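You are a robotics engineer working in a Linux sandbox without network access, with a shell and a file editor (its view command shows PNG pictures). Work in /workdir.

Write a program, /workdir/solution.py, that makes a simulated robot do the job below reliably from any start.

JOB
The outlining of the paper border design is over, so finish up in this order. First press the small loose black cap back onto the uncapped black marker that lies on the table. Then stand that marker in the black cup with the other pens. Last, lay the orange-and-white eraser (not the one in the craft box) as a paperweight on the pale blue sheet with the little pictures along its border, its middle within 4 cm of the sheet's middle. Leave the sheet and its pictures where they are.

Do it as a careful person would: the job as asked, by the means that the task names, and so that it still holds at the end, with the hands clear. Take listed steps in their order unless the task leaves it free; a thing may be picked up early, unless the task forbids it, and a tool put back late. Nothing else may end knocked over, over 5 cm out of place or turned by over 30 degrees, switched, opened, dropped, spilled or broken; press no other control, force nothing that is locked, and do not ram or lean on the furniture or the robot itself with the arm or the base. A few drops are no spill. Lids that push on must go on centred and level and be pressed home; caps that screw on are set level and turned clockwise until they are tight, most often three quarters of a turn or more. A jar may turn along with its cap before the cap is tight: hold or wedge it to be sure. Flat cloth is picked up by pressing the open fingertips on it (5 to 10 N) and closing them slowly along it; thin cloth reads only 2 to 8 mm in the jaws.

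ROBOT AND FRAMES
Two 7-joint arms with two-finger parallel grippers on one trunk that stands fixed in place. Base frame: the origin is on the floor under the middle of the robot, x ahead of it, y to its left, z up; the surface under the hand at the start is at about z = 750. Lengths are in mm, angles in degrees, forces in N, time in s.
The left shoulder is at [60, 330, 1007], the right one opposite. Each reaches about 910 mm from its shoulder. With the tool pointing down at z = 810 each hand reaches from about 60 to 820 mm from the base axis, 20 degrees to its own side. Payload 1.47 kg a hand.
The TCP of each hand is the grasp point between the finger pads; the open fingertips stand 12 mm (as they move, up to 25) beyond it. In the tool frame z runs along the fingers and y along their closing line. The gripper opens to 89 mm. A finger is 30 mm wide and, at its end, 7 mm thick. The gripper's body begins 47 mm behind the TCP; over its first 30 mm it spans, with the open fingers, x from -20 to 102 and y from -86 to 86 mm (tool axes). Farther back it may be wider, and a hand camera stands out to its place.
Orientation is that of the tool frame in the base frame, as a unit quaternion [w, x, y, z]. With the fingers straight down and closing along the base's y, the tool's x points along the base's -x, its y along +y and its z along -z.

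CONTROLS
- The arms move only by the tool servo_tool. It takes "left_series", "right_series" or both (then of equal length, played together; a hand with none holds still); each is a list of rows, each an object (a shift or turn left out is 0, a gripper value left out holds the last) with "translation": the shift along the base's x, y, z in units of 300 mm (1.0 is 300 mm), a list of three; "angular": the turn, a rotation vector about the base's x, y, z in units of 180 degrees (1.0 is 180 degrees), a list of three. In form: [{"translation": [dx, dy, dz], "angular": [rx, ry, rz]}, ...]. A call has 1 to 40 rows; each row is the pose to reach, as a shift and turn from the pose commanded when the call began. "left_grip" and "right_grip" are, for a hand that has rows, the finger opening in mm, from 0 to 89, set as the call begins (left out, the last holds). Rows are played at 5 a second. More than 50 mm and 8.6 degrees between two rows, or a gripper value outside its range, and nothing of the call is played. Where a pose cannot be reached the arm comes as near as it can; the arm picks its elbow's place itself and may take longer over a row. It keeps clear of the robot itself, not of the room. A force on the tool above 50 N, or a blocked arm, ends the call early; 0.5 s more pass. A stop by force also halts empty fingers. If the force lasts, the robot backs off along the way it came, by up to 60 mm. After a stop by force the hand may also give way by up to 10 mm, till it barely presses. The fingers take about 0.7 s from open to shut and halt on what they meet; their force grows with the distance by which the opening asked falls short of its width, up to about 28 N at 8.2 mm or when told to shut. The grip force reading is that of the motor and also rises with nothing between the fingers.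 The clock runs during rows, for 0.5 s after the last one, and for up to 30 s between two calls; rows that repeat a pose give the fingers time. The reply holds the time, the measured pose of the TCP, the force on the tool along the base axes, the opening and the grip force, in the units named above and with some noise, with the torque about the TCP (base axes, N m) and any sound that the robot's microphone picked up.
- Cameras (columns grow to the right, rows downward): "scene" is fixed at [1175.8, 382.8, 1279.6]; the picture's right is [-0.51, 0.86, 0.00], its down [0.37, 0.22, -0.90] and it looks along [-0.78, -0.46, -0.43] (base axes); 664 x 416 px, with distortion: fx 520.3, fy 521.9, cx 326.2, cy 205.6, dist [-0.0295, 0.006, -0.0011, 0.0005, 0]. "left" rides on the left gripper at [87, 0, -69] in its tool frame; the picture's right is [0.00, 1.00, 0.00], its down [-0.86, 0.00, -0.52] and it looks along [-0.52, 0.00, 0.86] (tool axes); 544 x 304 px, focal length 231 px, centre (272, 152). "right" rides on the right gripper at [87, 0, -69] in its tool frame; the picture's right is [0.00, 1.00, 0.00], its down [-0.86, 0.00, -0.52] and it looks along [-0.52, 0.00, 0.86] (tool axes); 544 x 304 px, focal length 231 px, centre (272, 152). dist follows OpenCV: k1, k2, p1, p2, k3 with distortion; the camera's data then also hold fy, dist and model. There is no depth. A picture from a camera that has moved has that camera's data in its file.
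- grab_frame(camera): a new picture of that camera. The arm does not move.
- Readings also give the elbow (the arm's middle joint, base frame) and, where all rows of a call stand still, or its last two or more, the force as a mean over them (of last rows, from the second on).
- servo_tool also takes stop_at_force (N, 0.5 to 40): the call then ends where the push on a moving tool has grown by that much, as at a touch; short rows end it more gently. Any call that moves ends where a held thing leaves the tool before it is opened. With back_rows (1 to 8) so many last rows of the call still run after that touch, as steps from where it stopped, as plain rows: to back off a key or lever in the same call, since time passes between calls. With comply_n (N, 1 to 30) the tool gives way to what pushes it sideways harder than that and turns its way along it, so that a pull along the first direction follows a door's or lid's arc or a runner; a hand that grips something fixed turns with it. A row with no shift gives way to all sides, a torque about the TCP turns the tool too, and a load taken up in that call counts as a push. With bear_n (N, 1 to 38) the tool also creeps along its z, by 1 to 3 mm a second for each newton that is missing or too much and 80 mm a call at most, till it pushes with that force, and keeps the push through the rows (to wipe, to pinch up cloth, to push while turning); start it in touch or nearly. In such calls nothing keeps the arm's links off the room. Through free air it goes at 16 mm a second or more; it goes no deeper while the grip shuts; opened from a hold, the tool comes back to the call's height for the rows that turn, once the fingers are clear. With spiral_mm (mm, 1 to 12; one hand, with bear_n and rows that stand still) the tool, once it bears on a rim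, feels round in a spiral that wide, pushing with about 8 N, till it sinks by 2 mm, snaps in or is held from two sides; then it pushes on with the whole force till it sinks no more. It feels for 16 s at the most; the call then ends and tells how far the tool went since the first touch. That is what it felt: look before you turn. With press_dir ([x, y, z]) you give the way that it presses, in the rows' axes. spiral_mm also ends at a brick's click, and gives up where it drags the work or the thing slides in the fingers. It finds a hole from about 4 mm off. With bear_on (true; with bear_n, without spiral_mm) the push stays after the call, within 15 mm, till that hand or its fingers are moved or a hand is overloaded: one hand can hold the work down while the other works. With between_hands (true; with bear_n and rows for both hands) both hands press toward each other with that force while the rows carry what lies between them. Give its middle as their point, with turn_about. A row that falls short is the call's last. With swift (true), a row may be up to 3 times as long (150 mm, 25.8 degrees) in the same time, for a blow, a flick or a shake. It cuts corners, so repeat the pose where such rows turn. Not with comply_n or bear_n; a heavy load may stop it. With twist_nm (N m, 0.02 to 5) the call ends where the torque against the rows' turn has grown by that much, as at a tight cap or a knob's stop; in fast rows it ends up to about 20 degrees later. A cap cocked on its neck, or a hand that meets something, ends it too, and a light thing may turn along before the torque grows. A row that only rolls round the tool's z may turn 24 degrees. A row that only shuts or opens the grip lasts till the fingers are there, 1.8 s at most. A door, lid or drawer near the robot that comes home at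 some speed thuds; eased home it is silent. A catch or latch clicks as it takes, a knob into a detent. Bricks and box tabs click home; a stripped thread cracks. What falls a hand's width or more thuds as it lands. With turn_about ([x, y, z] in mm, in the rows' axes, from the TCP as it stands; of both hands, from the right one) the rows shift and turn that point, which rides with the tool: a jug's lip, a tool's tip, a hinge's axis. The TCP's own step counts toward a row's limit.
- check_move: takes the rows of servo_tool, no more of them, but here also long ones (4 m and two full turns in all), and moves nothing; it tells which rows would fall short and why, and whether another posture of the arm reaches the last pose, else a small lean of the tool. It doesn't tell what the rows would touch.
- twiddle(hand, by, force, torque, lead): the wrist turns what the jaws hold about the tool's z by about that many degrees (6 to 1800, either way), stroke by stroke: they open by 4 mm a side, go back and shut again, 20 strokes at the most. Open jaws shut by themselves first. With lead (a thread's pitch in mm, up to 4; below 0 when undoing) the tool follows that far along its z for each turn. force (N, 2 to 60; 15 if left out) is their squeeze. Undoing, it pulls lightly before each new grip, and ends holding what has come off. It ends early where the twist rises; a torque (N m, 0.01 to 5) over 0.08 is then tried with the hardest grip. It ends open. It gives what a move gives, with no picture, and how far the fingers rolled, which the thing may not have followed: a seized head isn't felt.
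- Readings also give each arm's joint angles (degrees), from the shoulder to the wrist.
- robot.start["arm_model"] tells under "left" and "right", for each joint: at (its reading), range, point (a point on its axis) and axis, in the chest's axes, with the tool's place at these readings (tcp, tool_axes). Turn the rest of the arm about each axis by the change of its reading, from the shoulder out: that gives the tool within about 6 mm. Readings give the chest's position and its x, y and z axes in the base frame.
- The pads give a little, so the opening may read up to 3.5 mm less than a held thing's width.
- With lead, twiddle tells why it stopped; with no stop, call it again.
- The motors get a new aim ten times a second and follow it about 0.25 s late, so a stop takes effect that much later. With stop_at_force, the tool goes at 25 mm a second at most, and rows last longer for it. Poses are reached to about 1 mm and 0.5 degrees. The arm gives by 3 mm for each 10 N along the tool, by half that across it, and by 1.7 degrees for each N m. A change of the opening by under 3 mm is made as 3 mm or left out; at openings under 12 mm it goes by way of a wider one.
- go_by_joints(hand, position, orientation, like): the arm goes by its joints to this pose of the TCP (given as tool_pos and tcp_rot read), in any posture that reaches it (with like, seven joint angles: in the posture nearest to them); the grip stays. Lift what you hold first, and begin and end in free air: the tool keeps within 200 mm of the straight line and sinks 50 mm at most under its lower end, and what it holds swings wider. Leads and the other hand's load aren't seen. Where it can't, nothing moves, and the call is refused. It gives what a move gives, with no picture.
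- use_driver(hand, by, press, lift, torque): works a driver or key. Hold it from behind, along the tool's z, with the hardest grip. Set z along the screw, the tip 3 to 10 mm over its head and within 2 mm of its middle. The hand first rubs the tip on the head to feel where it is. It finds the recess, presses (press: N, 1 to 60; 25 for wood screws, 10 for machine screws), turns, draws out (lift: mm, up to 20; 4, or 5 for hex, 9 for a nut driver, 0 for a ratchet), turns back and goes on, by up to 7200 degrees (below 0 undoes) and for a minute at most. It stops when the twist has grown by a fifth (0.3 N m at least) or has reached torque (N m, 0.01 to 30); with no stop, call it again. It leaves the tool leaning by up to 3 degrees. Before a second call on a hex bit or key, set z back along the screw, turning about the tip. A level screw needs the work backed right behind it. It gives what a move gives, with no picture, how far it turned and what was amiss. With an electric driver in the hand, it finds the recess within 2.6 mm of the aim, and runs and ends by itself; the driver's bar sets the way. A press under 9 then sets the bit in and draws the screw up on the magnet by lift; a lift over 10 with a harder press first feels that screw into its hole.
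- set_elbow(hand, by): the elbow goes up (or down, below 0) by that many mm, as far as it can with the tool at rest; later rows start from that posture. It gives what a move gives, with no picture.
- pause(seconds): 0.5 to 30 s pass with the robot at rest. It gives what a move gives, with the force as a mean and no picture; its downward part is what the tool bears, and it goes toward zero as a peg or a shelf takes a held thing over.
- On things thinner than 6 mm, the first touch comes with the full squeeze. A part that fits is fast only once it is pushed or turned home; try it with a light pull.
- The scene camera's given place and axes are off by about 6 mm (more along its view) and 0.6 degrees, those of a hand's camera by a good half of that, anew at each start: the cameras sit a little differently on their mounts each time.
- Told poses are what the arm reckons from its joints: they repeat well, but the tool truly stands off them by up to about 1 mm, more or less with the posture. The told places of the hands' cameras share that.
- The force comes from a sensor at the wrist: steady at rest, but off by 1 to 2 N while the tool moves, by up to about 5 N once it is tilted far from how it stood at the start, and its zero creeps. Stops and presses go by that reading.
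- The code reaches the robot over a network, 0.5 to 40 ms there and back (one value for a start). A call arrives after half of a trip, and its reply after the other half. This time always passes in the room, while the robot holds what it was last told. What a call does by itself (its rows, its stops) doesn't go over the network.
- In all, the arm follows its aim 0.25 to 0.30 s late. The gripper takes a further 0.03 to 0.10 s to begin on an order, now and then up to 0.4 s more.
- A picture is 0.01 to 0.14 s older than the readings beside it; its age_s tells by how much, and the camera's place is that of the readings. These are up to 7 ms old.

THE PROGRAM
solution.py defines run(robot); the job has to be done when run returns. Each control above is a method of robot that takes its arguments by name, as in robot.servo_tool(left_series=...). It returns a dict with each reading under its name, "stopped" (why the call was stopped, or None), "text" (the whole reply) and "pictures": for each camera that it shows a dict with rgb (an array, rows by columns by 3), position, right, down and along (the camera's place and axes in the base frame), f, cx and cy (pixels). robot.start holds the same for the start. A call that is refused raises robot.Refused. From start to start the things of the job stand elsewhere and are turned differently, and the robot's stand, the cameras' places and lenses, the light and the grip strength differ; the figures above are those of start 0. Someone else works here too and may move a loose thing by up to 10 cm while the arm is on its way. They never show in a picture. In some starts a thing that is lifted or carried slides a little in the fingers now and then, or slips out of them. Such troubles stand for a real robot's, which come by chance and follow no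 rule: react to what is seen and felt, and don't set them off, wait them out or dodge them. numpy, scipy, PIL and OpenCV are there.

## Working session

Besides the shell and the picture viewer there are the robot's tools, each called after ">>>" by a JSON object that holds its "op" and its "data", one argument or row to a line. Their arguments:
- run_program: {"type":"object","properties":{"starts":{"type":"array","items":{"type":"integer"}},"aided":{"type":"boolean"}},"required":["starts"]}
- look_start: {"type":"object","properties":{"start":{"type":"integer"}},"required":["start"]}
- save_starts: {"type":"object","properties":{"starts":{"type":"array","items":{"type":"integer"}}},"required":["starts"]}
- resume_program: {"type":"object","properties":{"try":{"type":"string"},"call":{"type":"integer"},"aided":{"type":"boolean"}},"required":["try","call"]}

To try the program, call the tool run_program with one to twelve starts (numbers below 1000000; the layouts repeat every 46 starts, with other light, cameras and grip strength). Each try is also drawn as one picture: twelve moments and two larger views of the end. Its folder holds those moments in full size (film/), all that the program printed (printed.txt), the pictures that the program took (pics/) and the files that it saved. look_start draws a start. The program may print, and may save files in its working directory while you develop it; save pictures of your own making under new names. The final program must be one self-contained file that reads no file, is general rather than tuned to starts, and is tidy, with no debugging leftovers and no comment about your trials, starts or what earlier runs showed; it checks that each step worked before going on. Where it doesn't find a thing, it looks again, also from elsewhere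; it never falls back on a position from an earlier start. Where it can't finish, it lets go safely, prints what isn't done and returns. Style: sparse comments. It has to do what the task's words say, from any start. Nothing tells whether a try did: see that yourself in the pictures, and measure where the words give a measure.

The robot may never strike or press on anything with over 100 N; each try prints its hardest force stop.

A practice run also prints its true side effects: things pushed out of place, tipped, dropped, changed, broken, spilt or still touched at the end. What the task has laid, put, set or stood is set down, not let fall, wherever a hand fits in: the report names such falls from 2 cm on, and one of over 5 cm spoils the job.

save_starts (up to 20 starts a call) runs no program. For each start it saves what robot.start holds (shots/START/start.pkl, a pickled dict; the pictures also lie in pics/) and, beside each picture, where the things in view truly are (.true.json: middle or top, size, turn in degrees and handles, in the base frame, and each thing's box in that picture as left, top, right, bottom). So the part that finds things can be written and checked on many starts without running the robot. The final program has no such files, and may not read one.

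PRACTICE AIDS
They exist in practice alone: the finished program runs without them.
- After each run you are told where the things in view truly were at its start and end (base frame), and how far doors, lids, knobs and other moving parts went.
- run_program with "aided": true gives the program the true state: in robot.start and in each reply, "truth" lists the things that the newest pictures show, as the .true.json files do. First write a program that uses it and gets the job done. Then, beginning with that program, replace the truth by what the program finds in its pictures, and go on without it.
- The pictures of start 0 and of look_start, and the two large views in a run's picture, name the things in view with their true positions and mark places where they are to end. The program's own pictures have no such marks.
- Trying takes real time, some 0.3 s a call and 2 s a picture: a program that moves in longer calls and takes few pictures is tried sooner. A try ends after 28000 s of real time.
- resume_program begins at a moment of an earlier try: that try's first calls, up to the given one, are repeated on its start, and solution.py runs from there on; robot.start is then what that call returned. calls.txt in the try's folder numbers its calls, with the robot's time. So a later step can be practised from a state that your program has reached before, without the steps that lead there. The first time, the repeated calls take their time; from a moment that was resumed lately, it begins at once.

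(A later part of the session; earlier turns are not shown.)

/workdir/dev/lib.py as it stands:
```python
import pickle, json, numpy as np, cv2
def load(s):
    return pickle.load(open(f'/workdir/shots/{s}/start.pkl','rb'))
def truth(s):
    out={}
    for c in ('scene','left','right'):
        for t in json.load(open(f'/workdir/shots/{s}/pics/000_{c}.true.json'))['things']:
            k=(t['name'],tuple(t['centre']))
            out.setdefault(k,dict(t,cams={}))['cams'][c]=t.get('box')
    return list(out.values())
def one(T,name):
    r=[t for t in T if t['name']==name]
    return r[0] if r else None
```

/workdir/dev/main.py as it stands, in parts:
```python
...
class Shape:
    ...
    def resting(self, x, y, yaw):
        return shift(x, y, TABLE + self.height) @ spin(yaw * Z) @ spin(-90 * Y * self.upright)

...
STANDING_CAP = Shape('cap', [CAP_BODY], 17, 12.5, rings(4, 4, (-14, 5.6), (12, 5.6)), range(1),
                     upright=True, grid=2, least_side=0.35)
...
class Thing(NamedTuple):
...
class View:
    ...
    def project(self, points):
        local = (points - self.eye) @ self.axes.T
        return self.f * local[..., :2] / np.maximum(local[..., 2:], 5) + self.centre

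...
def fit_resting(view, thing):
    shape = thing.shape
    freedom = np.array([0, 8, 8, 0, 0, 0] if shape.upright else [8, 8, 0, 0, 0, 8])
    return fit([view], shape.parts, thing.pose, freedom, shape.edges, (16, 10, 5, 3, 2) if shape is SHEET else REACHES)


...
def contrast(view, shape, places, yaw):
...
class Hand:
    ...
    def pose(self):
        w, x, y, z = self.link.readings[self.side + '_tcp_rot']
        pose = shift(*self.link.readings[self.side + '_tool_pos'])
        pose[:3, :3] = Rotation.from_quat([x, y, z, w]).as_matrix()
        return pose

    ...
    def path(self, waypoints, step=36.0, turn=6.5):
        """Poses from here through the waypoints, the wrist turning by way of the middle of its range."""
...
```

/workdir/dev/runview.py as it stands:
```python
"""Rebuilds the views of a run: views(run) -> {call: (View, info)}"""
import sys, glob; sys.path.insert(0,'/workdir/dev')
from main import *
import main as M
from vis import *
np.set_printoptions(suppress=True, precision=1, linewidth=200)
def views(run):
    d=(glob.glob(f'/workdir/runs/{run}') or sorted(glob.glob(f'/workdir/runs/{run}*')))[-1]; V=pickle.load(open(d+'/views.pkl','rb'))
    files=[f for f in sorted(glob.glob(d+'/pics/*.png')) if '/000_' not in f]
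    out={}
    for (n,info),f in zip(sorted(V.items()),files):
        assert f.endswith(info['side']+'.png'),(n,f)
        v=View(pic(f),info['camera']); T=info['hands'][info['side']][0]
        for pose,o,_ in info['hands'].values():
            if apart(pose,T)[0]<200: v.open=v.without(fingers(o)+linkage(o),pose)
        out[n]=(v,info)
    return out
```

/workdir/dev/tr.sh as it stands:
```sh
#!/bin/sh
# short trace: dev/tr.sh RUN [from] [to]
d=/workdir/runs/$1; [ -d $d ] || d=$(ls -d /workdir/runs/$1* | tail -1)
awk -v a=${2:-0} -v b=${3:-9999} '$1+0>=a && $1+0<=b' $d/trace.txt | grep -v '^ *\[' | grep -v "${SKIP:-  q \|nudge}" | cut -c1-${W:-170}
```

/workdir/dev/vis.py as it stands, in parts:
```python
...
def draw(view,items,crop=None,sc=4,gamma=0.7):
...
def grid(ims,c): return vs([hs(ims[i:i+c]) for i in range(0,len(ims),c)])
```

```bash
cd /workdir && SKIP='nudge\|  q \|feel' W=170 sh dev/tr.sh 020_start33 226 | grep -v "spot view.* = ()" | grep -v "travel.*l\(10\|22\|34\|46\)\] \(89\|None\) = True" | head -120
```

```text
227   spot view227 marker = (<BARE [336.6 369.7 755.5] y99> <BARE [336.5 369.9 755.5] y99> +7)
229   travel left [[334.7 381.5 840.7] h99 l0] 33 ([[334.7 381.5 775.7] h99 l0]) = True
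230   spot view230 marker = (<BARE [336.7 368.2 755.5] y99> <BARE [336.7 368.2 755.5] y99> +5)
230 > take left <BARE [336.7 368.2 755.5] y99> <G c0.8 [[334.8 380.1 775.7] h99 l0] w11>
237 > meet 
239   travel right [[ 397.1   86.4 1023.9] h-5 l18] None = True
240   check: left hand would fall short: row 13, 14 (row 13: the arm would meet the other arm; short by 2.0 mm and 39.0 degrees; another posture of the arm reaches the la
241   check: left hand would fall short: row 13, 14 (row 13: the arm would meet the other arm; short by 2.0 mm and 39.0 degrees; another posture of the arm reaches the la
242   check: left hand would fall short: row 14, 15, 16 (row 14: the arm would meet the robot's body; short by 2.0 mm and 45.0 degrees; another posture of the arm reaches
243   check: left hand would fall short: row 13, 14 (row 13: the arm would meet the other arm; short by 2.0 mm and 39.0 degrees; another posture of the arm reaches the la
244   check: left hand would fall short: row 13, 14 (row 13: the arm would meet the other arm; short by 2.0 mm and 39.0 degrees; another posture of the arm reaches the la
245   check: left hand would fall short: row 14, 15, 16 (row 14: the arm would meet the robot's body; short by 2.0 mm and 45.0 degrees; another posture of the arm reaches
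245   travel left [[403.2 156.1 874. ] h-95 l72] = False
247   travel right [[ 397.1  146.4 1023.9] h-5 l18] None = True
248   check: left hand would fall short: row 13, 14 (row 13: the arm would meet the other arm; short by 1.0 mm and 34.0 degrees; another posture of the arm reaches the la
249   check: left hand would fall short: row 13, 14 (row 13: the arm would meet the other arm; short by 1.0 mm and 34.0 degrees; another posture of the arm reaches the la
250   check: left hand would fall short: row 14, 15, 16 (row 14: the arm would meet the other arm; short by 1.0 mm and 39.0 degrees; another posture of the arm reaches th
251   check: left hand would fall short: row 13, 14 (row 13: the arm would meet the other arm; short by 1.0 mm and 34.0 degrees; another posture of the arm reaches the la
252   check: left hand would fall short: row 13, 14 (row 13: the arm would meet the other arm; short by 1.0 mm and 34.0 degrees; another posture of the arm reaches the la
253   check: left hand would fall short: row 14, 15, 16 (row 14: the arm would meet the other arm; short by 1.0 mm and 39.0 degrees; another posture of the arm reaches th
253   travel left [[403.2 216.1 874. ] h-95 l72] = False
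255   travel right [[ 397.1  206.4 1023.9] h-5 l18] None = True
256   check: left hand would fall short: row 13, 14 (row 13: the arm would meet the other arm; short by 1.0 mm and 29.0 degrees; another posture of the arm reaches the la
257   check: left hand would fall short: row 13, 14 (row 13: the arm would meet the other arm; short by 1.0 mm and 29.0 degrees; another posture of the arm reaches the la
258   check: left hand would fall short: row 14, 15, 16 (row 14: the arm would meet the other arm; short by 1.0 mm and 37.0 degrees; another posture of the arm reaches th
259   check: left hand would fall short: row 13, 14 (row 13: the arm would meet the other arm; short by 1.0 mm and 29.0 degrees; another posture of the arm reaches the la
260   check: left hand would fall short: row 13, 14 (row 13: the arm would meet the other arm; short by 1.0 mm and 29.0 degrees; another posture of the arm reaches the la
261   check: left hand would fall short: row 14, 15, 16 (row 14: the arm would meet the other arm; short by 1.0 mm and 37.0 degrees; another posture of the arm reaches th
261   travel left [[403.2 276.1 874. ] h-95 l72] = False
263   travel right [[ 395.2  185.6 1064.6] h-5 l30] None = True
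264   check: left hand would fall short: row 12, 13 (row 12: the arm would meet the other arm; short by 1.0 mm and 34.0 degrees; another posture of the arm reaches the la
265   check: left hand would fall short: row 13, 14 (row 13: the arm would meet the other arm; short by 1.0 mm and 34.0 degrees; another posture of the arm reaches the la
266   check: left hand would fall short: row 13, 14, 15 (row 13: the arm would meet the other arm; short by 1.0 mm and 38.0 degrees; another posture of the arm reaches th
267   check: left hand would fall short: row 12, 13 (row 12: the arm would meet the other arm; short by 1.0 mm and 34.0 degrees; another posture of the arm reaches the la
268   check: left hand would fall short: row 13, 14 (row 13: the arm would meet the other arm; short by 1.0 mm and 34.0 degrees; another posture of the arm reaches the la
269   check: left hand would fall short: row 13, 14, 15 (row 13: the arm would meet the other arm; short by 1.0 mm and 38.0 degrees; another posture of the arm reaches th
269   travel left [[403.9 284.9 932.6] h-95 l60] = False
271   travel right [[ 395.2  125.6 1064.6] h-5 l30] None = True
272   check: left hand would fall short: row 12, 13 (row 12: the arm would meet the other arm; short by 1.0 mm and 38.0 degrees; another posture of the arm reaches the la
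273   check: left hand would fall short: row 13, 14 (row 13: the arm would meet the other arm; short by 1.0 mm and 38.0 degrees; another posture of the arm reaches the la
274   check: left hand would fall short: row 13, 14, 15 (row 13: the arm would meet the other arm; short by 1.0 mm and 42.0 degrees; another posture of the arm reaches th
275   check: left hand would fall short: row 12, 13 (row 12: the arm would meet the other arm; short by 1.0 mm and 38.0 degrees; another posture of the arm reaches the la
276   check: left hand would fall short: row 13, 14 (row 13: the arm would meet the other arm; short by 1.0 mm and 38.0 degrees; another posture of the arm reaches the la
277   check: left hand would fall short: row 13, 14, 15 (row 13: the arm would meet the other arm; short by 1.0 mm and 42.0 degrees; another posture of the arm reaches th
277   travel left [[403.9 224.9 932.6] h-95 l60] = False
279   travel right [[ 397.1  146.4 1073.9] h-5 l18] None = True
280   check: left hand would fall short: row 13, 14 (row 13: the arm would meet the other arm; short by 1.0 mm and 38.0 degrees; another posture of the arm reaches the la
281   check: left hand would fall short: row 14, 15 (row 14: the arm would meet the other arm; short by 1.0 mm and 38.0 degrees; another posture of the arm reaches the la
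282   check: left hand would fall short: row 14, 15, 16 (row 14: the arm would meet the other arm; short by 1.0 mm and 43.0 degrees; another posture of the arm reaches th
283   check: left hand would fall short: row 13, 14 (row 13: the arm would meet the other arm; short by 1.0 mm and 38.0 degrees; another posture of the arm reaches the la
284   check: left hand would fall short: row 14, 15 (row 14: the arm would meet the other arm; short by 1.0 mm and 38.0 degrees; another posture of the arm reaches the la
285   check: left hand would fall short: row 14, 15, 16 (row 14: the arm would meet the other arm; short by 1.0 mm and 43.0 degrees; another posture of the arm reaches th
285   travel left [[403.2 216.1 924. ] h-95 l72] = False
285 !! meet the hands find no place to meet
285 > meet 
287   travel right [[ 397.1   86.4 1023.9] h-5 l18] None = True
288   check: left hand would fall short: row 13, 14 (row 13: the arm would meet the other arm; short by 2.0 mm and 39.0 degrees; another posture of the arm reaches the la
289   check: left hand would fall short: row 13, 14 (row 13: the arm would meet the robot's body; short by 2.0 mm and 39.0 degrees; another posture of the arm reaches the
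290   check: left hand would fall short: row 14, 15, 16 (row 14: the arm would meet the robot's body; short by 2.0 mm and 45.0 degrees; another posture of the arm reaches
291   check: left hand would fall short: row 13, 14 (row 13: the arm would meet the other arm; short by 2.0 mm and 39.0 degrees; another posture of the arm reaches the la
292   check: left hand would fall short: row 13, 14 (row 13: the arm would meet the robot's body; short by 2.0 mm and 39.0 degrees; another posture of the arm reaches the
293   check: left hand would fall short: row 14, 15, 16 (row 14: the arm would meet the robot's body; short by 2.0 mm and 45.0 degrees; another posture of the arm reaches
293   travel left [[403.2 156.1 874. ] h-95 l72] = False
295   travel right [[ 397.1  146.4 1023.9] h-5 l18] None = True
296   check: left hand would fall short: row 13, 14 (row 13: the arm would meet the other arm; short by 1.0 mm and 34.0 degrees; another posture of the arm reaches the la
297   check: left hand would fall short: row 13, 14 (row 13: the arm would meet the other arm; short by 1.0 mm and 34.0 degrees; another posture of the arm reaches the la
298   check: left hand would fall short: row 14, 15, 16 (row 14: the arm would meet the other arm; short by 1.0 mm and 40.0 degrees; another posture of the arm reaches th
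299   check: left hand would fall short: row 13, 14 (row 13: the arm would meet the other arm; short by 1.0 mm and 34.0 degrees; another posture of the arm reaches the la
300   check: left hand would fall short: row 13, 14 (row 13: the arm would meet the other arm; short by 1.0 mm and 34.0 degrees; another posture of the arm reaches the la
301   check: left hand would fall short: row 14, 15, 16 (row 14: the arm would meet the other arm; short by 1.0 mm and 40.0 degrees; another posture of the arm reaches th
301   travel left [[403.2 216.1 874. ] h-95 l72] = False
303   travel right [[ 397.1  206.4 1023.9] h-5 l18] None = True
304   check: left hand would fall short: row 13, 14 (row 13: the arm would meet the other arm; short by 1.0 mm and 29.0 degrees; another posture of the arm reaches the la
305   check: left hand would fall short: row 13, 14 (row 13: the arm would meet the other arm; short by 1.0 mm and 30.0 degrees; another posture of the arm reaches the la
306   check: left hand would fall short: row 14, 15, 16 (row 14: the arm would meet the other arm; short by 1.0 mm and 37.0 degrees; another posture of the arm reaches th
307   check: left hand would fall short: row 13, 14 (row 13: the arm would meet the other arm; short by 1.0 mm and 29.0 degrees; another posture of the arm reaches the la
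308   check: left hand would fall short: row 13, 14 (row 13: the arm would meet the other arm; short by 1.0 mm and 30.0 degrees; another posture of the arm reaches the la
309   check: left hand would fall short: row 14, 15, 16 (row 14: the arm would meet the other arm; short by 1.0 mm and 37.0 degrees; another posture of the arm reaches th
309   travel left [[403.2 276.1 874. ] h-95 l72] = False
311   travel right [[ 395.2  185.6 1064.6] h-5 l30] None = True
312   check: left hand would fall short: row 12, 13 (row 12: the arm would meet the other arm; short by 1.0 mm and 34.0 degrees; another posture of the arm reaches the la
313   check: left hand would fall short: row 13, 14 (row 13: the arm would meet the other arm; short by 1.0 mm and 34.0 degrees; another posture of the arm reaches the la
314   check: left hand would fall short: row 13, 14, 15 (row 13: the arm would meet the other arm; short by 1.0 mm and 38.0 degrees; another posture of the arm reaches th
315   check: left hand would fall short: row 12, 13 (row 12: the arm would meet the other arm; short by 1.0 mm and 34.0 degrees; another posture of the arm reaches the la
316   check: left hand would fall short: row 13, 14 (row 13: the arm would meet the other arm; short by 1.0 mm and 34.0 degrees; another posture of the arm reaches the la
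317   check: left hand would fall short: row 13, 14, 15 (row 13: the arm would meet the other arm; short by 1.0 mm and 38.0 degrees; another posture of the arm reaches th
317   travel left [[403.9 284.9 932.6] h-95 l60] = False
319   travel right [[ 395.2  125.6 1064.6] h-5 l30] None = True
320   check: left hand would fall short: row 12, 13 (row 12: the arm would meet the other arm; short by 1.0 mm and 38.0 degrees; another posture of the arm reaches the la
321   check: left hand would fall short: row 13, 14 (row 13: the arm would meet the other arm; short by 1.0 mm and 38.0 degrees; another posture of the arm reaches the la
322   check: left hand would fall short: row 13, 14, 15 (row 13: the arm would meet the other arm; short by 1.0 mm and 42.0 degrees; another posture of the arm reaches th
323   check: left hand would fall short: row 12, 13 (row 12: the arm would meet the other arm; short by 1.0 mm and 38.0 degrees; another posture of the arm reaches the la
324   check: left hand would fall short: row 13, 14 (row 13: the arm would meet the other arm; short by 1.0 mm and 38.0 degrees; another posture of the arm reaches the la
325   check: left hand would fall short: row 13, 14, 15 (row 13: the arm would meet the other arm; short by 1.0 mm and 42.0 degrees; another posture of the arm reaches th
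325   travel left [[403.9 224.9 932.6] h-95 l60] = False
327   travel right [[ 397.1  146.4 1073.9] h-5 l18] None = True
328   check: left hand would fall short: row 13, 14 (row 13: the arm would meet the other arm; short by 1.0 mm and 38.0 degrees; another posture of the arm reaches the la
329   check: left hand would fall short: row 14, 15 (row 14: the arm would meet the other arm; short by 1.0 mm and 38.0 degrees; another posture of the arm reaches the la
330   check: left hand would fall short: row 14, 15, 16 (row 14: the arm would meet the other arm; short by 1.0 mm and 43.0 degrees; another posture of the arm reaches th
331   check: left hand would fall short: row 13, 14 (row 13: the arm would meet the other arm; short by 1.0 mm and 38.0 degrees; another posture of the arm reaches the la
332   check: left hand would fall short: row 14, 15 (row 14: the arm would meet the other arm; short by 1.0 mm and 38.0 degrees; another posture of the arm reaches the la
333   check: left hand would fall short: row 14, 15, 16 (row 14: the arm would meet the other arm; short by 1.0 mm and 43.0 degrees; another posture of the arm reaches th
333   travel left [[403.2 216.1 924. ] h-95 l72] = False
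333 !! meet the hands find no place to meet
333 > meet 
335   travel right [[ 397.1   86.4 1023.9] h-5 l18] None = True
336   check: left hand would fall short: row 13, 14 (row 13: the arm would meet the other arm; short by 2.0 mm and 39.0 degrees; another posture of the arm reaches the la
337   check: left hand would fall short: row 13, 14 (row 13: the arm would meet the robot's body; short by 2.0 mm and 39.0 degrees; another posture of the arm reaches the
338   check: left hand would fall short: row 14, 15, 16 (row 14: the arm would meet the robot's body; short by 2.0 mm and 45.0 degrees; another posture of the arm reaches
339   check: left hand would fall short: row 13, 14 (row 13: the arm would meet the other arm; short by 2.0 mm and 39.0 degrees; another posture of the arm reaches the la
340   check: left hand would fall short: row 13, 14 (row 13: the arm would meet the robot's body; short by 2.0 mm and 39.0 degrees; another posture of the arm reaches the
341   check: left hand would fall short: row 14, 15, 16 (row 14: the arm would meet the robot's body; short by 2.0 mm and 45.0 degrees; another posture of the arm reaches
341   travel left [[403.2 156.1 874. ] h-95 l72] = False
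343   travel right [[ 397.1  146.4 1023.9] h-5 l18] None = True
344   check: left hand would fall short: row 13, 14 (row 13: the arm would meet the other arm; short by 1.0 mm and 34.0 degrees; another posture of the arm reaches the la
345   check: left hand would fall short: row 13, 14 (row 13: the arm would meet the other arm; short by 1.0 mm and 34.0 degrees; another posture of the arm reaches the la
346   check: left hand would fall short: row 14, 15, 16 (row 14: the arm would meet the other arm; short by 1.0 mm and 39.0 degrees; another posture of the arm reaches th
347   check: left hand would fall short: row 13, 14 (row 13: the arm would meet the other arm; short by 1.0 mm and 34.0 degrees; another posture of the arm reaches the la
348   check: left hand would fall short: row 13, 14 (row 13: the arm would meet the other arm; short by 1.0 mm and 34.0 degrees; another posture of the arm reaches the la
349   check: left hand would fall short: row 14, 15, 16 (row 14: the arm would meet the other arm; short by 1.0 mm and 39.0 degrees; another posture of the arm reaches th
```

```bash
cd /workdir && cat dev/capview.py; sed -n 1,60p dev/vis.py; python3 - <<'E'
import sys; sys.path.insert(0,'dev')
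from runview import *
V=views('020_start1')
ims=[cv2.resize(V[k][0].rgb.astype(np.uint8),None,fx=1.5,fy=1.5) for k in (110,119)]
cv2.imwrite('pics/g.png',np.vstack(ims)[...,::-1])
E
```

```text
import sys; sys.path.insert(0,'/workdir/dev')
from runview import *
def capfit(v,info):
    TR,_,(sh,cp)=info['hands']['right']; t=Thing(getattr(M,sh),TR@cp); return t,fit([v],t.shape.parts,t.pose,np.array([5,.6,3,0,5,.7]),pivot=8)
if __name__=='__main__':
    V=views(sys.argv[1]); ims=[]
    for n in map(int,sys.argv[2:]):
        v,info=V[n]; t,r=capfit(v,info); u,w=v.project(t.place).astype(int); print(n,r[1:])
        ims.append(draw(v,[(t.shape.parts,r.pose)],crop=(u-35,max(w-35,0),u+35,max(w-35,0)+90),sc=5))
    cv2.imwrite('/workdir/pics/g.png',grid(ims,4))
import sys; sys.path.insert(0,'/workdir/dev')
import numpy as np, cv2, json, pickle
from scipy.spatial.transform import Rotation
def P(rep,h):
    q=rep[h+'_tcp_rot']; T=np.eye(4); T[:3,:3]=Rotation.from_quat([*q[1:],q[0]]).as_matrix(); T[:3,3]=rep[h+'_tool_pos']; return T
def pic(path):
    d=json.load(open(path[:-4]+'.json')); d['rgb']=cv2.imread(path)[:,:,::-1].copy(); return d
def draw(view,items,crop=None,sc=4,gamma=0.7):
    im=(255*(view.rgb[:,:,::-1]/255)**gamma).astype(np.uint8).copy()
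    im[view.open<0.5]=im[view.open<0.5]*0.7+np.array([60,0,0])
    x0,y0,x1,y1=crop or (0,0,im.shape[1],im.shape[0])
    im=cv2.resize(im[y0:y1,x0:x1],None,fx=sc,fy=sc,interpolation=cv2.INTER_CUBIC)
    for parts,T in items:
        p,n=view.outline(parts,T); px=view.project(p@T[:3,:3].T+T[:3,3])
        for u,v in px: cv2.circle(im,(int((u-x0+.5)*sc),int((v-y0+.5)*sc)),1 if sc>2 else 0,(0,255,0),-1)
    return im
def hs(ims):
    H=max(i.shape[0] for i in ims); return np.hstack([np.pad(i,((0,H-i.shape[0]),(0,4),(0,0))) for i in ims])
def vs(ims):
    W=max(i.shape[1] for i in ims); return np.vstack([np.pad(i,((0,4),(0,W-i.shape[1]),(0,0))) for i in ims])
def grid(ims,c): return vs([hs(ims[i:i+c]) for i in range(0,len(ims),c)])
```

View /workdir/pics/g.png

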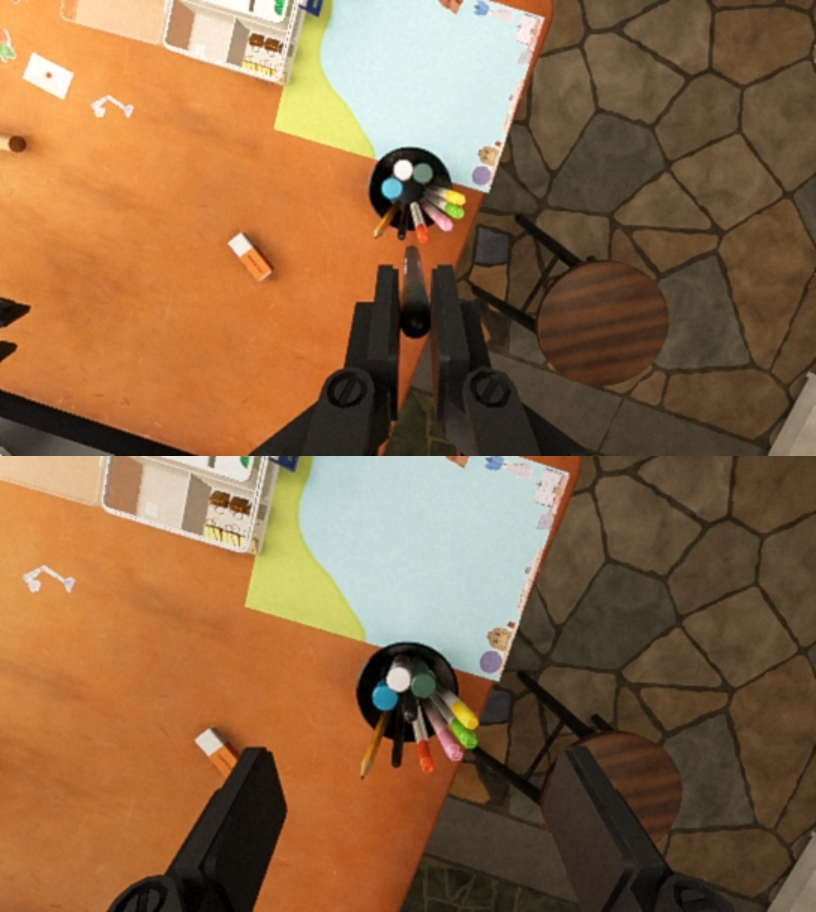

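```bash
cd /workdir && SKIP='nudge' W=330 sh dev/tr.sh 020_start33 227 241; SKIP='nudge\|  q \|feel\|check:' W=170 sh dev/tr.sh 020_start33 350 | grep -v "spot view.* = ()" | grep -v "h-95 l\(72\|60\)\] = False" | grep -v "travel right.*h-5 l" | head -60; cat dev/kin.py | head -80
```

```text
227   spot view227 marker = (<BARE [336.6 369.7 755.5] y99> <BARE [336.5 369.9 755.5] y99> +7)
229       q left [-24 -26  16 164  10  42  81] 
229   travel left [[334.7 381.5 840.7] h99 l0] 33 ([[334.7 381.5 775.7] h99 l0]) = True
230   spot view230 marker = (<BARE [336.7 368.2 755.5] y99> <BARE [336.7 368.2 755.5] y99> +5)
230 > take left <BARE [336.7 368.2 755.5] y99> <G c0.8 [[334.8 380.1 775.7] h99 l0] w11>
232       q left [-26 -14  18 167   9  27  82] 
232   feel left [[334.8 380.1 783.7] h99 l0] = False
233   feel left [[334.8 380.1 768.3] h99 l0] = True
237       q left [-24 -27  15 165  11  42  80] 
237 > meet 
239   travel right [[ 397.1   86.4 1023.9] h-5 l18] None = True
240   check: left hand would fall short: row 13, 14 (row 13: the arm would meet the other arm; short by 2.0 mm and 39.0 degrees; another posture of the arm reaches the last pose)
241   check: left hand would fall short: row 13, 14 (row 13: the arm would meet the other arm; short by 2.0 mm and 39.0 degrees; another posture of the arm reaches the last pose)
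375   stopped: stopped in row 4 (right hand): the held thing left the tool; the commanded pose is now the measured one thud, thud
375 !! travel the cap slipped out of the fingers
375 > locate right cap
378   travel right [[416.3 -95.3 905.9] h33 l22] 89 = True
381   travel right [[ 435.  -104.2  905.9] h103 l22] 89 = True
384   travel right [[ 389.6  -93.4 1020.2] h36 l10] 89 = True
387   travel right [[ 616.9 -106.2 1020.2] h22 l10] 89 = True
388   spot view388 cap = (<LYING_CAP [485.5 167.3 756.2] y-32> <LYING_CAP [482.1 168.8 756.2] y152> +7)
390   travel right [[491.9 176.6 895.8] h49 l10] 89 = True
391   spot view391 cap = (<LYING_CAP [486.5 164.1 756.2] y-29> <LYING_CAP [486.5 164.1 756.2] y-29> +4)
393   travel right [[486.5 164.1 840.7] h151 l0] 34.5 ([[486.5 164.1 775.7] h151 l0]) = True
394   spot view394 cap = (<LYING_CAP [486.1 163.6 756.2] y-29> <LYING_CAP [486.1 163.6 756.2] y-29> +1)
394 > take right <LYING_CAP [486.1 163.6 756.2] y-29> <G c9.7 [[486.1 163.6 775.7] h151 l0] w12.5>
401 > put_down right ((9.7 [[480.  240.  756.2] h180 l0]) (9.3 [[ 320.  -120.   756.2] h0 l0]) +6)
407   travel right [[ 319.8 -119.9  840.6] h-30 l0] = False
409   travel right [[ 320.1 -120.2  840.6] h120 l0] = True
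413 > locate right cap
415   travel right [[ 328.  -112.1  895.8] h39 l10] 89 = True
416   spot view416 cap = (<LYING_CAP [ 318.8 -120.1  756.2] y-60> <LYING_CAP [ 318.8 -120.2  756.2] y-60> +4)
418   travel right [[ 346.1 -167.8  818.9] h120 l55] 34.5 ([[ 323.7 -128.7  777.4] h120 l55]) = True
419   spot view419 cap = (<LYING_CAP [ 319.9 -121.6  756.2] y-60> <LYING_CAP [ 319.9 -121.6  756.2] y-60> +5)
419 > take right <LYING_CAP [ 319.9 -121.6  756.2] y-60> <G c5.5 [[ 324.8 -130.1  777.4] h120 l55] w12.5>
426 > meet 
461   travel right [[ 376.9   10.5 1064.6] h-25 l30] None = True
467   travel left [[419.  100.8 932.6] h-115 l60] = False
470   travel right [[ 385.7  149.4 1023.9] h-25 l18] None = True
476   travel left [[415.3 212.9 874. ] h-115 l72] = False
476 !! meet the hands find no place to meet
476 > meet 
510   travel right [[ 376.9   10.5 1064.6] h-25 l30] None = True
516   travel left [[419.  100.8 932.6] h-115 l60] = False
518   travel right [[ 385.7  149.4 1023.9] h-25 l18] None = True
524   travel left [[415.3 212.9 874. ] h-115 l72] = False
524 !! meet the hands find no place to meet
524 > meet 
558   travel right [[ 376.9   10.5 1064.6] h-25 l30] None = True
564   travel left [[419.  100.8 932.6] h-115 l60] = False
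567   travel right [[ 385.7  149.4 1023.9] h-25 l18] None = True
573   travel left [[415.3 212.9 874. ] h-115 l72] = False
573 !! meet the hands find no place to meet
573 > meet 
607   travel right [[ 376.9   10.5 1064.6] h-25 l30] None = True
613   travel left [[419.  100.8 932.6] h-115 l60] = False
615   travel right [[ 385.7  149.4 1023.9] h-25 l18] None = True
621   travel left [[415.3 212.9 874. ] h-115 l72] = False
621 !! meet the hands find no place to meet
621 > meet 
655   travel right [[ 376.9   10.5 1064.6] h-25 l30] None = True
661   travel left [[419.  100.8 932.6] h-115 l60] = False
664   travel right [[ 385.7  149.4 1023.9] h-25 l18] None = True
670   travel left [[415.3 212.9 874. ] h-115 l72] = False
670 !! meet the hands find no place to meet
670 > put_down left ((0.9 [[360.  200.  755.5] h0 l0]) (0.9 [[360.  200.  755.5] h30 l0]) +58) <BARE [-11.7   0.   19.9] y0>
670 > park right array(58, 4)
673   travel right [[ 350. -160.  870.] h30 l0] = True
675   travel left [[370.1 194.2 841.1] h-30 l0] = True
679 > park left
681   travel left [[ 350.  400. 1030.] h14 l0] = True
681 > put_down right ((2.4 [[ 320.  -120.   756.2] h0 l0]) (2.4 [[ 320.  -120.   756.2] h30 l0]) +58) <LYING_CAP [-11.7   0.   20.2] y180>
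683   travel right [[ 311.4 -115.1  842.3] h-30 l55] = True
import numpy as np
from scipy.spatial.transform import Rotation as Rot
class Arm:
    def __init__(s,m,chest):
        s.at=np.array(m['at']); s.lo,s.hi=np.array(m['range']).T; s.P=np.array(m['point'])+chest
        A=np.array(m['axis']); s.A=A/np.linalg.norm(A,axis=1)[:,None]; s.tcp=np.array(m['tcp'])+chest; s.R=np.array(m['tool_axes']).T
        s.K=np.array([[[0,-a[2],a[1]],[a[2],0,-a[0]],[-a[1],a[0],0]] for a in s.A]); s.K2=s.K@s.K
    def fk(s,q):
        t=np.radians(q-s.at); E=np.eye(3)+np.sin(t)[:,None,None]*s.K+(1-np.cos(t))[:,None,None]*s.K2
        R=np.eye(3); o=np.zeros(3); P=np.empty((7,3)); A=np.empty((7,3))
        for i in range(7):
            P[i]=R@s.P[i]+o; A[i]=R@s.A[i]; R=R@E[i]; o=P[i]-R@s.P[i]
        return R@s.tcp+o,R@s.R,P,A
    def ik(s,p,R,q,margin=5,it=60):
        q=np.array(q,float)
        for _ in range(it):
            t,T,P,A=s.fk(q)
            e=np.r_[p-t,200*Rot.from_matrix(R@T.T).as_rotvec()]
            n=np.linalg.norm(e)
            if n<0.5: break
            J=np.vstack([np.cross(A,t-P).T,200*A.T])
            e*=min(1,80/n)
            for _ in range(2):
                dq=np.degrees(J.T@np.linalg.solve(J@J.T+100*np.eye(6),e))
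                st=((q<=s.lo+margin+1e-6)&(dq<0))|((q>=s.hi-margin-1e-6)&(dq>0))
                if not st.any(): break
                J[:,st]=0
            q=np.clip(q+dq,s.lo+margin,s.hi-margin)
        return q,n
```

```bash
cd /workdir && cat dev/mock.py
```

```text
"""Kinematic stand-in for the robot, to test the planning offline."""
import sys, time, io, contextlib, collections; sys.path.insert(0,'/workdir/dev')
import main as M
from main import *
from kin import Arm
from lib import load, truth, one
np.set_printoptions(suppress=True, precision=0, linewidth=200)
class Refused(Exception): pass
def Tof(p,R): T=np.eye(4); T[:3,:3]=R; T[:3,3]=p; return T
class Mock:
    Refused=Refused
    def __init__(s,n,seed,slip,move):
        s.start=load(n); s.rng=np.random.default_rng(seed); s.slip=slip; s.move=move; s.log=[]; s.calls=0
        s.arm={h:Arm(s.start['arm_model'][h],np.array([0,0,1007.])) for h in ('left','right')}
        s.q={h:np.array(s.start[h+'_joint angles']) for h in s.arm}; s.open={h:89. for h in s.arm}; s.held={h:None for h in s.arm}
        T=truth(n); s.w={}
        def c(name):
            if one(T,name): return one(T,name)['centre']
            return np.add(c('permanent marker'),{'permanent marker cap':[13,-180,0],'border sheet':[400,-336,0]}[name])
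        s.w['marker']=Thing(BARE,BARE.resting(*c('permanent marker')[:2],0))
        s.w['cap']=Thing(STANDING_CAP,STANDING_CAP.resting(*c('permanent marker cap')[:2],0))
        s.w['cup']=Thing(CUP,CUP.resting(*c('pen cup')[:2],0))
        e=one(T,'eraser'); s.w['eraser']=Thing(ERASER,ERASER.resting(*e['centre'][:2],[v for k,v in e.items() if 'turn' in k or 'yaw' in k][0]))
        s.w['sheet']=Thing(SHEET,SHEET.resting(*c('border sheet')[:2],4))
        sh=s.w['sheet'].place; s.edge=(sh[0]-590,sh[1]-160); s.incup=False; s.stats=collections.defaultdict(float); s.stats['cup']=999; s.stats['hands']=999; s.anchor=None; s.carried=0
    def T(s,h): p,R,_,_=s.arm[h].fk(s.q[h]); return Tof(p,R)
    def reply(s,stopped=None):
        r=dict(stopped=stopped,text='',clock=0)
        for h in s.arm:
            T=s.T(h); x,y,z,w=Rotation.from_matrix(T[:3,:3]).as_quat()
            r.update({h+'_tool_pos':list(T[:3,3]),h+'_tcp_rot':[w,x,y,z],h+'_gripper_width':s.open[h],h+'_joint angles':list(s.q[h]),h+'_wrist_force':[0,0,0]})
        if s.anchor is not None: r['right_wrist_force']=list(-1.1*(s.T('right')[:3,3]-s.anchor))
        return r
    def poses(s,h,rows):
        T=s.T(h); out=[]
        for r in rows:
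            P=spin(np.array(r['angular'])*180)@T; P[:3,3]=T[:3,3]+300*np.array(r['translation']); out.append(P)
        return out
    def check_move(s,**k):
        (key,rows),=k.items(); h=key[:-7]; q=s.q[h]; s.calls+=1
        assert len(rows)<=40
        for P in s.poses(h,rows):
            q,e=s.arm[h].ik(P[:3,3],P[:3,:3],q,0,30)
            if e>3: s.stats['short']+=1; s.log.append(f'short {h} {q.round()}'); return dict(text='short')
        return dict(text='every row is in reach')
    def land(s,name,shape,p,spread):
        for _ in range(200):
            a=s.rng.uniform(0,6.3); d=s.rng.uniform(0.2,1)*spread; x,y=p[0]+d*np.cos(a),p[1]+d*np.sin(a); sh=s.w['sheet'].place
            t=Thing(shape,shape.resting(x,y,s.rng.uniform(0,360))); pts=carry(t.pose,shape.balls()[:,:3])
            ok=x>s.edge[0]+20 and y>s.edge[1]+20 and x<sh[0]+100 and not(x>sh[0]-130 and y>sh[1]+110)
            for k,o in s.w.items():
                if k not in(name,'sheet'):
                    op=carry(o.pose,o.shape.balls()[:,:3]); ok&=norm(pts[:,None,:2]-op[:,:2],axis=2).min()>(45 if k=='cup' else 25)+(35 if name=='cup' else 0)
            if ok: break
        s.w[name]=t; s.log.append(f'LAND {name} {t.place} {bearing(t.pose[:3,0]):.0f}')
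    def grip(s,h,g):
        T=s.T(h); o='left' if h=='right' else 'right'
        if g>0:
            if s.held[h]:
                t=Thing(s.held[h].shape,T@s.held[h].pose); s.held[h]=None; s.anchor=None; name=t.shape.name
                if s.held[o] and s.held[o].shape.name=='marker' and norm(s.T(o)[:3,3]-T[:3,3])<130:
                    if name=='cap': s.held[o]=Thing(CAPPED,s.held[o].pose)
                elif name=='marker' and norm((t.place-s.w['cup'].place)[:2])<25: s.incup=True
                else:
                    assert t.place[2]<775,('dropped',name,t.place)
                    s.w[name]=Thing(t.shape,t.shape.resting(*t.place[:2],bearing(t.pose[:3,0])))
            s.open[h]=g; return
        if s.held[h]: return
        s.open[h]=0; pad=carry(T,15*Z)
        cands=dict(s.w)
        if s.held[o]: cands['other']=Thing(s.held[o].shape,s.T(o)@s.held[o].pose)
        for k,t in cands.items():
            if k in('cup','sheet'): continue
            if norm(carry(t.pose,t.shape.balls()[:,:3])-pad,axis=1).min()<20:
                s.held[h]=Thing(t.shape,inv(T)@t.pose); s.open[h]=61 if t.shape is ERASER and abs(s.held[h].pose[1,0])>.7 else t.shape.width
                if k=='other': s.anchor=T[:3,3]
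                else: del s.w[k]
                return
    def near(s,posts,B,h):
        d=Job.distance_to(posts,B)
        if d<6:
            i=np.argmin([Job.distance_to(posts,b[None]) for b in B]); s.log.append(f'NEAR {h} {d:.0f} ball{i} {B[i]} {s.q[h]}')
        return d
    def audit(s,h):
        q=s.q[h]; st=s.stats; st['q3']=max(st['q3'],abs(q[2])); st['q5']=max(st['q5'],abs(q[4])); st['q7']=max(st['q7'],abs(q[6]))
        T=s.T(h); b=gripper_balls(s.open[h]); _,_,P,A=s.arm[h].fk(q)
        B=np.vstack([np.column_stack([carry(T,b[:,:3]),b[:,3]]),[(*(P[4]-a*A[4]*np.sign(A[4]@(P[4]-P[3]))+c*A[5]*(1 if h=='left' else -1)),r) for a,c,r in ARM_BALLS]])
        x,y,_=s.w['cup'].place
        st["cup"]=min(st["cup"],s.near(np.array([(x,y,38,795),(x,y,46,870),(x,y,56,900)]),B,h)) if not(s.held[h] and s.held[h].shape is CAPPED or s.incup and norm((T[:3,3]-s.w['cup'].place)[:2])<25) else st['cup']
        s.__dict__[h+'B']=B
        if hasattr(s,'leftB') and hasattr(s,'rightB'): st['hands']=min(st['hands'],gap_between(s.leftB,s.rightB))
    def servo_tool(s,stop_at_force=None,**k):
        s.calls+=1; h='left' if 'left_series' in k else 'right'; rows=k[h+'_series']; assert len(rows)<=40
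        if h+'_grip' in k: s.grip(h,k[h+'_grip'])
        last=s.T(h)
        for P in s.poses(h,rows):
            d,a=apart(P,last); last=P
            if d>50 or a>8.6: raise Refused(f'row too long {d} {a}')
            s.q[h],e=s.arm[h].ik(P[:3,3],P[:3,:3],s.q[h],0,30); s.audit(h); T=s.T(h)
            if s.held[h] and s.anchor is None:
                s.carried+=d
                if not stop_at_force and s.rng.random()<s.slip*d:
                    t=s.held[h]; s.held[h]=None; s.open[h]=0
                    s.land(t.shape.name,LYING_CAP if t.shape.name=='cap' else t.shape,(T@t.pose)[:3,3],110); return s.reply('left the tool')
            if stop_at_force:
                low=carry(T,np.vstack(fingers(s.open[h])))[:,2].min()
                if s.held[h]: low=min(low,carry(T@s.held[h].pose,np.vstack(s.held[h].shape.parts))[:,2].min()-(12 if s.held[h].shape is ERASER else 0.5))
                if low<750.3: return s.reply('touch')
        if not any(s.held.values()) and len(rows)>6 and not stop_at_force and s.rng.random()<s.move:
            name=s.rng.choice([k for k in s.w if k not in('sheet','cup')] or ['none'])
            if name in s.w and norm((s.w[name].place-s.w['sheet'].place)[:2])>50: s.land(name,s.w[name].shape,s.w[name].place,100)
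        return s.reply()
    def go_by_joints(s,hand,position,orientation,like):
        s.calls+=1; T=s.T(hand); q,e=s.arm[hand].ik(T[:3,3],T[:3,:3],like,0,100)
        if e>1: s.stats['refused']+=1; raise Refused('no')
        q0=s.q[hand]; dev=0
        for t in np.linspace(0,1,7): s.q[hand]=q0+t*(q-q0); s.audit(hand); dev=max(dev,apart(s.T(hand),T)[0])
        s.stats['dev']=max(s.stats['dev'],dev); s.stats['resets']+=1; s.log.append(f'reset {hand} {q0.round()} {q.round()} dev {dev:.0f}')
        return s.reply()
class Eye:
    def __init__(s,hand): s.T=hand.pose@hand.mount; s.open=1
    def without(s,*a): return 1
    def sees(s,p):
        l=carry(inv(s.T),p); return l[2]>20 and abs(l[0]/l[2])<1.1 and abs(l[1]/l[2])<.62 and l[2]<700
def patch(R):
    def look(self,hand): R.calls+=1; return Eye(hand)
    def spot(self,view,name):
        t=R.w.get(name)
        if t is None: return []
        if isinstance(view,Eye) and (not view.sees(t.place) or name!='sheet' and self.hidden(view.T[:3,3],t.place) and self.distance_to(self.posts()[:3],np.linspace([*view.T[:3,3],0],[*t.place,0],20))<1): return []
        return [t]
    Job.look=look; Job.spot=spot
    M.fit_resting=lambda view,thing: Fit(R.w[thing.shape.name].pose if thing.shape.name in R.w else thing.pose,1,1,1)
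    M.fit_held=lambda views,thing,pivot,least=0: thing.pose
    M.fit=lambda views,parts,start,*a,**k: Fit(start,1,0 if len(parts)>4 else 1,1)
    M.free_spot=lambda view,cup: cup.place
    def push(self,direction,limit,stroke):
        self.right.go(shift(*direction*(stroke-8))@self.right.pose); self.snapped=True
    Job.push=push
    def travel(self,hand,goal,*a,**k):
        r=_travel(self,hand,goal,*a,**k); l,h=lean_and_heading(goal); R.log.append(f'travel {hand.side} {goal[:3,3]} h{h:.0f} l{norm(l):.0f} {r} {R.q[hand.side].round()}'); R.stats['noroute']+=not r; return r
    Job.travel=travel
_travel=Job.travel
def trial(n,seed=0,slip=0,move=0,show=False):
    R=Mock(n,seed,slip,move); patch(R); out=io.StringIO(); t=time.process_time()
    class Tee(io.StringIO):
        def write(s,x):
            if x.strip(): R.log.append('PRINT '+x.strip())
            return super().write(x)
    out=Tee()
    with contextlib.redirect_stdout(out):
        try: M.run(R)
        except Exception as e:
            import traceback; print('CRASH',traceback.format_exc()[-400:])
    off=norm((R.w['eraser'].place-R.w['sheet'].place)[:2]) if 'eraser' in R.w else -1
    ok=R.incup and 0<=off<40 and not any(R.held.values())
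    msgs=collections.Counter(l.replace('Trying again: ','').replace('the ','') for l in out.getvalue().splitlines() if l!='Done.')
    if show: print('\n'.join(R.log))
    return ok,f"{n}/{seed} {'ok' if ok else 'FAIL'} off{off:.0f} calls{R.calls} cpu{time.process_time()-t:.0f} carry{R.carried:.0f} "+' '.join(f'{k}{v:.0f}' for k,v in R.stats.items() if v)+' '+'; '.join(f'{v}x {k}' for k,v in msgs.items()),dict(R.stats),msgs
def _t(a): return trial(*a)
if __name__=='__main__':
    a=sys.argv[1:]
    if a[0]=='one': print(trial(int(a[1]),int(a[2]),float(a[3]),float(a[4]),True)[1])
    else:
        from multiprocessing import Pool
        jobs=[(n,seed*100+n,float(a[2]),float(a[3])) for seed in eval(a[1]) for n in eval(a[0])]
        with Pool(2) as p: res=p.map(_t,jobs,1)
        open('/workdir/dev/mock.out','w').write('\n'.join(r[1] for r in res))
        for ok,text,st,_ in res:
            if not ok or st['cup']<3 or st['hands']<0 or st['q5']>110 or st['q3']>80: print(text[:420])
        print(sum(r[0] for r in res),'of',len(res),{k:round(max(r[2].get(k,0) for r in res)) for k in ('q3','q5','q7','dev','short','noroute')},sum((r[3] for r in res),collections.Counter()).most_common(12))
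```

```bash
cd /workdir && python3 - <<'E'
import sys; sys.path.insert(0,'dev')
from runview import *
V=views('020_start33')
ims=[]
for k in (72,106,214,85):
    v,info=V[k]
    t=Thing(STANDING_CAP,STANDING_CAP.resting(432,-86.3,0))
    r=fit_resting(v,t); print(k,r.pose[:3,3],r[1:], contrast(v,STANDING_CAP,r.pose[None,:3,3],0))
    ims.append(draw(v,[(t.shape.parts,r.pose)],sc=1))
cv2.imwrite('pics/g.png',grid(ims,2))
E
grep -n "" runs/020_start33/calls.txt | sed -n '225,245p' | cut -c1-200
```

```text
72 [432.2 -84.8 767. ] (1.0, np.float64(0.8807865470092906), np.float64(0.07829147006281174)) [0.8]
106 [432.  -84.6 767. ] (1.0, np.float64(0.8730714220032261), np.float64(0.11687111386731207)) [0.8]
214 [431.9 -84.9 767. ] (1.0, np.float64(0.8928107054114687), np.float64(0.15779471270226145)) [0.8]
85 [435.5 -78.6 767. ] (1.0, np.float64(0.30989642556142055), np.float64(0.06638467545007518)) [0.2]
225:225 330.6 s check_move
226:226 333.2 s servo_tool
227:227 333.2 s grab_frame
228:228 334.5 s check_move
229:229 339.2 s servo_tool
230:230 339.3 s grab_frame
231:231 340.9 s servo_tool
232:232 344.0 s servo_tool
233:233 346.1 s servo_tool
234:234 347.3 s servo_tool
235:235 347.3 s grab_frame
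236:236 349.0 s servo_tool
237:237 350.4 s servo_tool
238:238 351.4 s check_move
239:239 352.4 s servo_tool
240:240 352.4 s check_move
241:241 352.6 s check_move
242:242 352.8 s check_move
243:243 352.8 s check_move
244:244 352.9 s check_move
245:245 353.1 s check_move
```

View /workdir/pics/g.png

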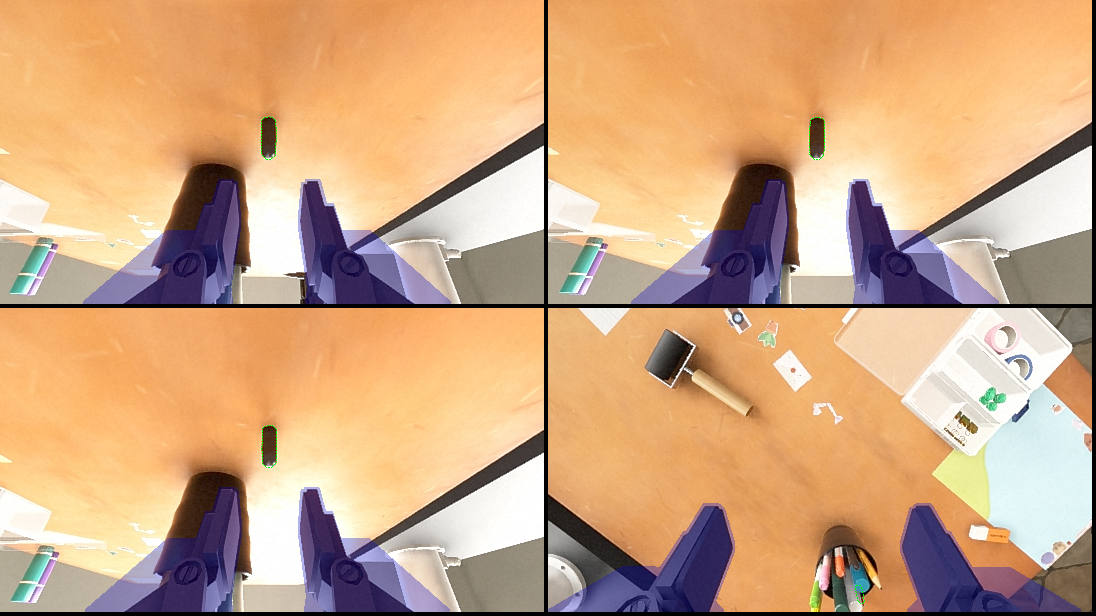

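```bash
cd /workdir && python3 - <<'E'
import sys; sys.path.insert(0,'dev')
from runview import *
V=views('020_start33')
ims=[]
for k,p in ((72,(432,-86.3)),(214,(432,-86.3)),(103,(432,-86.3)),(34,(400.8,.2))):
    v,info=V[k]
    t=Thing(STANDING_CAP,STANDING_CAP.resting(*p,0))
    r=fit_resting(v,t); print(k,r.pose[:3,3],r[1:], contrast(v,STANDING_CAP,r.pose[None,:3,3],0))
    u,w=v.project(r.pose[:3,3]).astype(int)
    ims.append(draw(v,[(t.shape.parts,r.pose)],crop=(u-18,w-32,u+18,w+32),sc=8))
cv2.imwrite('pics/g.png',grid(ims,4))
E
```

```text
72 [432.2 -84.8 767. ] (1.0, np.float64(0.8807865470092906), np.float64(0.07829147006281174)) [0.8]
214 [431.9 -84.9 767. ] (1.0, np.float64(0.8928107054114687), np.float64(0.15779471270226145)) [0.8]
103 [431.3 -84.1 767. ] (1.0, np.float64(0.947490376434611), np.float64(0.9403344502326935)) [1.]
34 [400.7   0.2 767. ] (1.0, np.float64(0.952674023643282), np.float64(0.8799106582148282)) [0.8]
```

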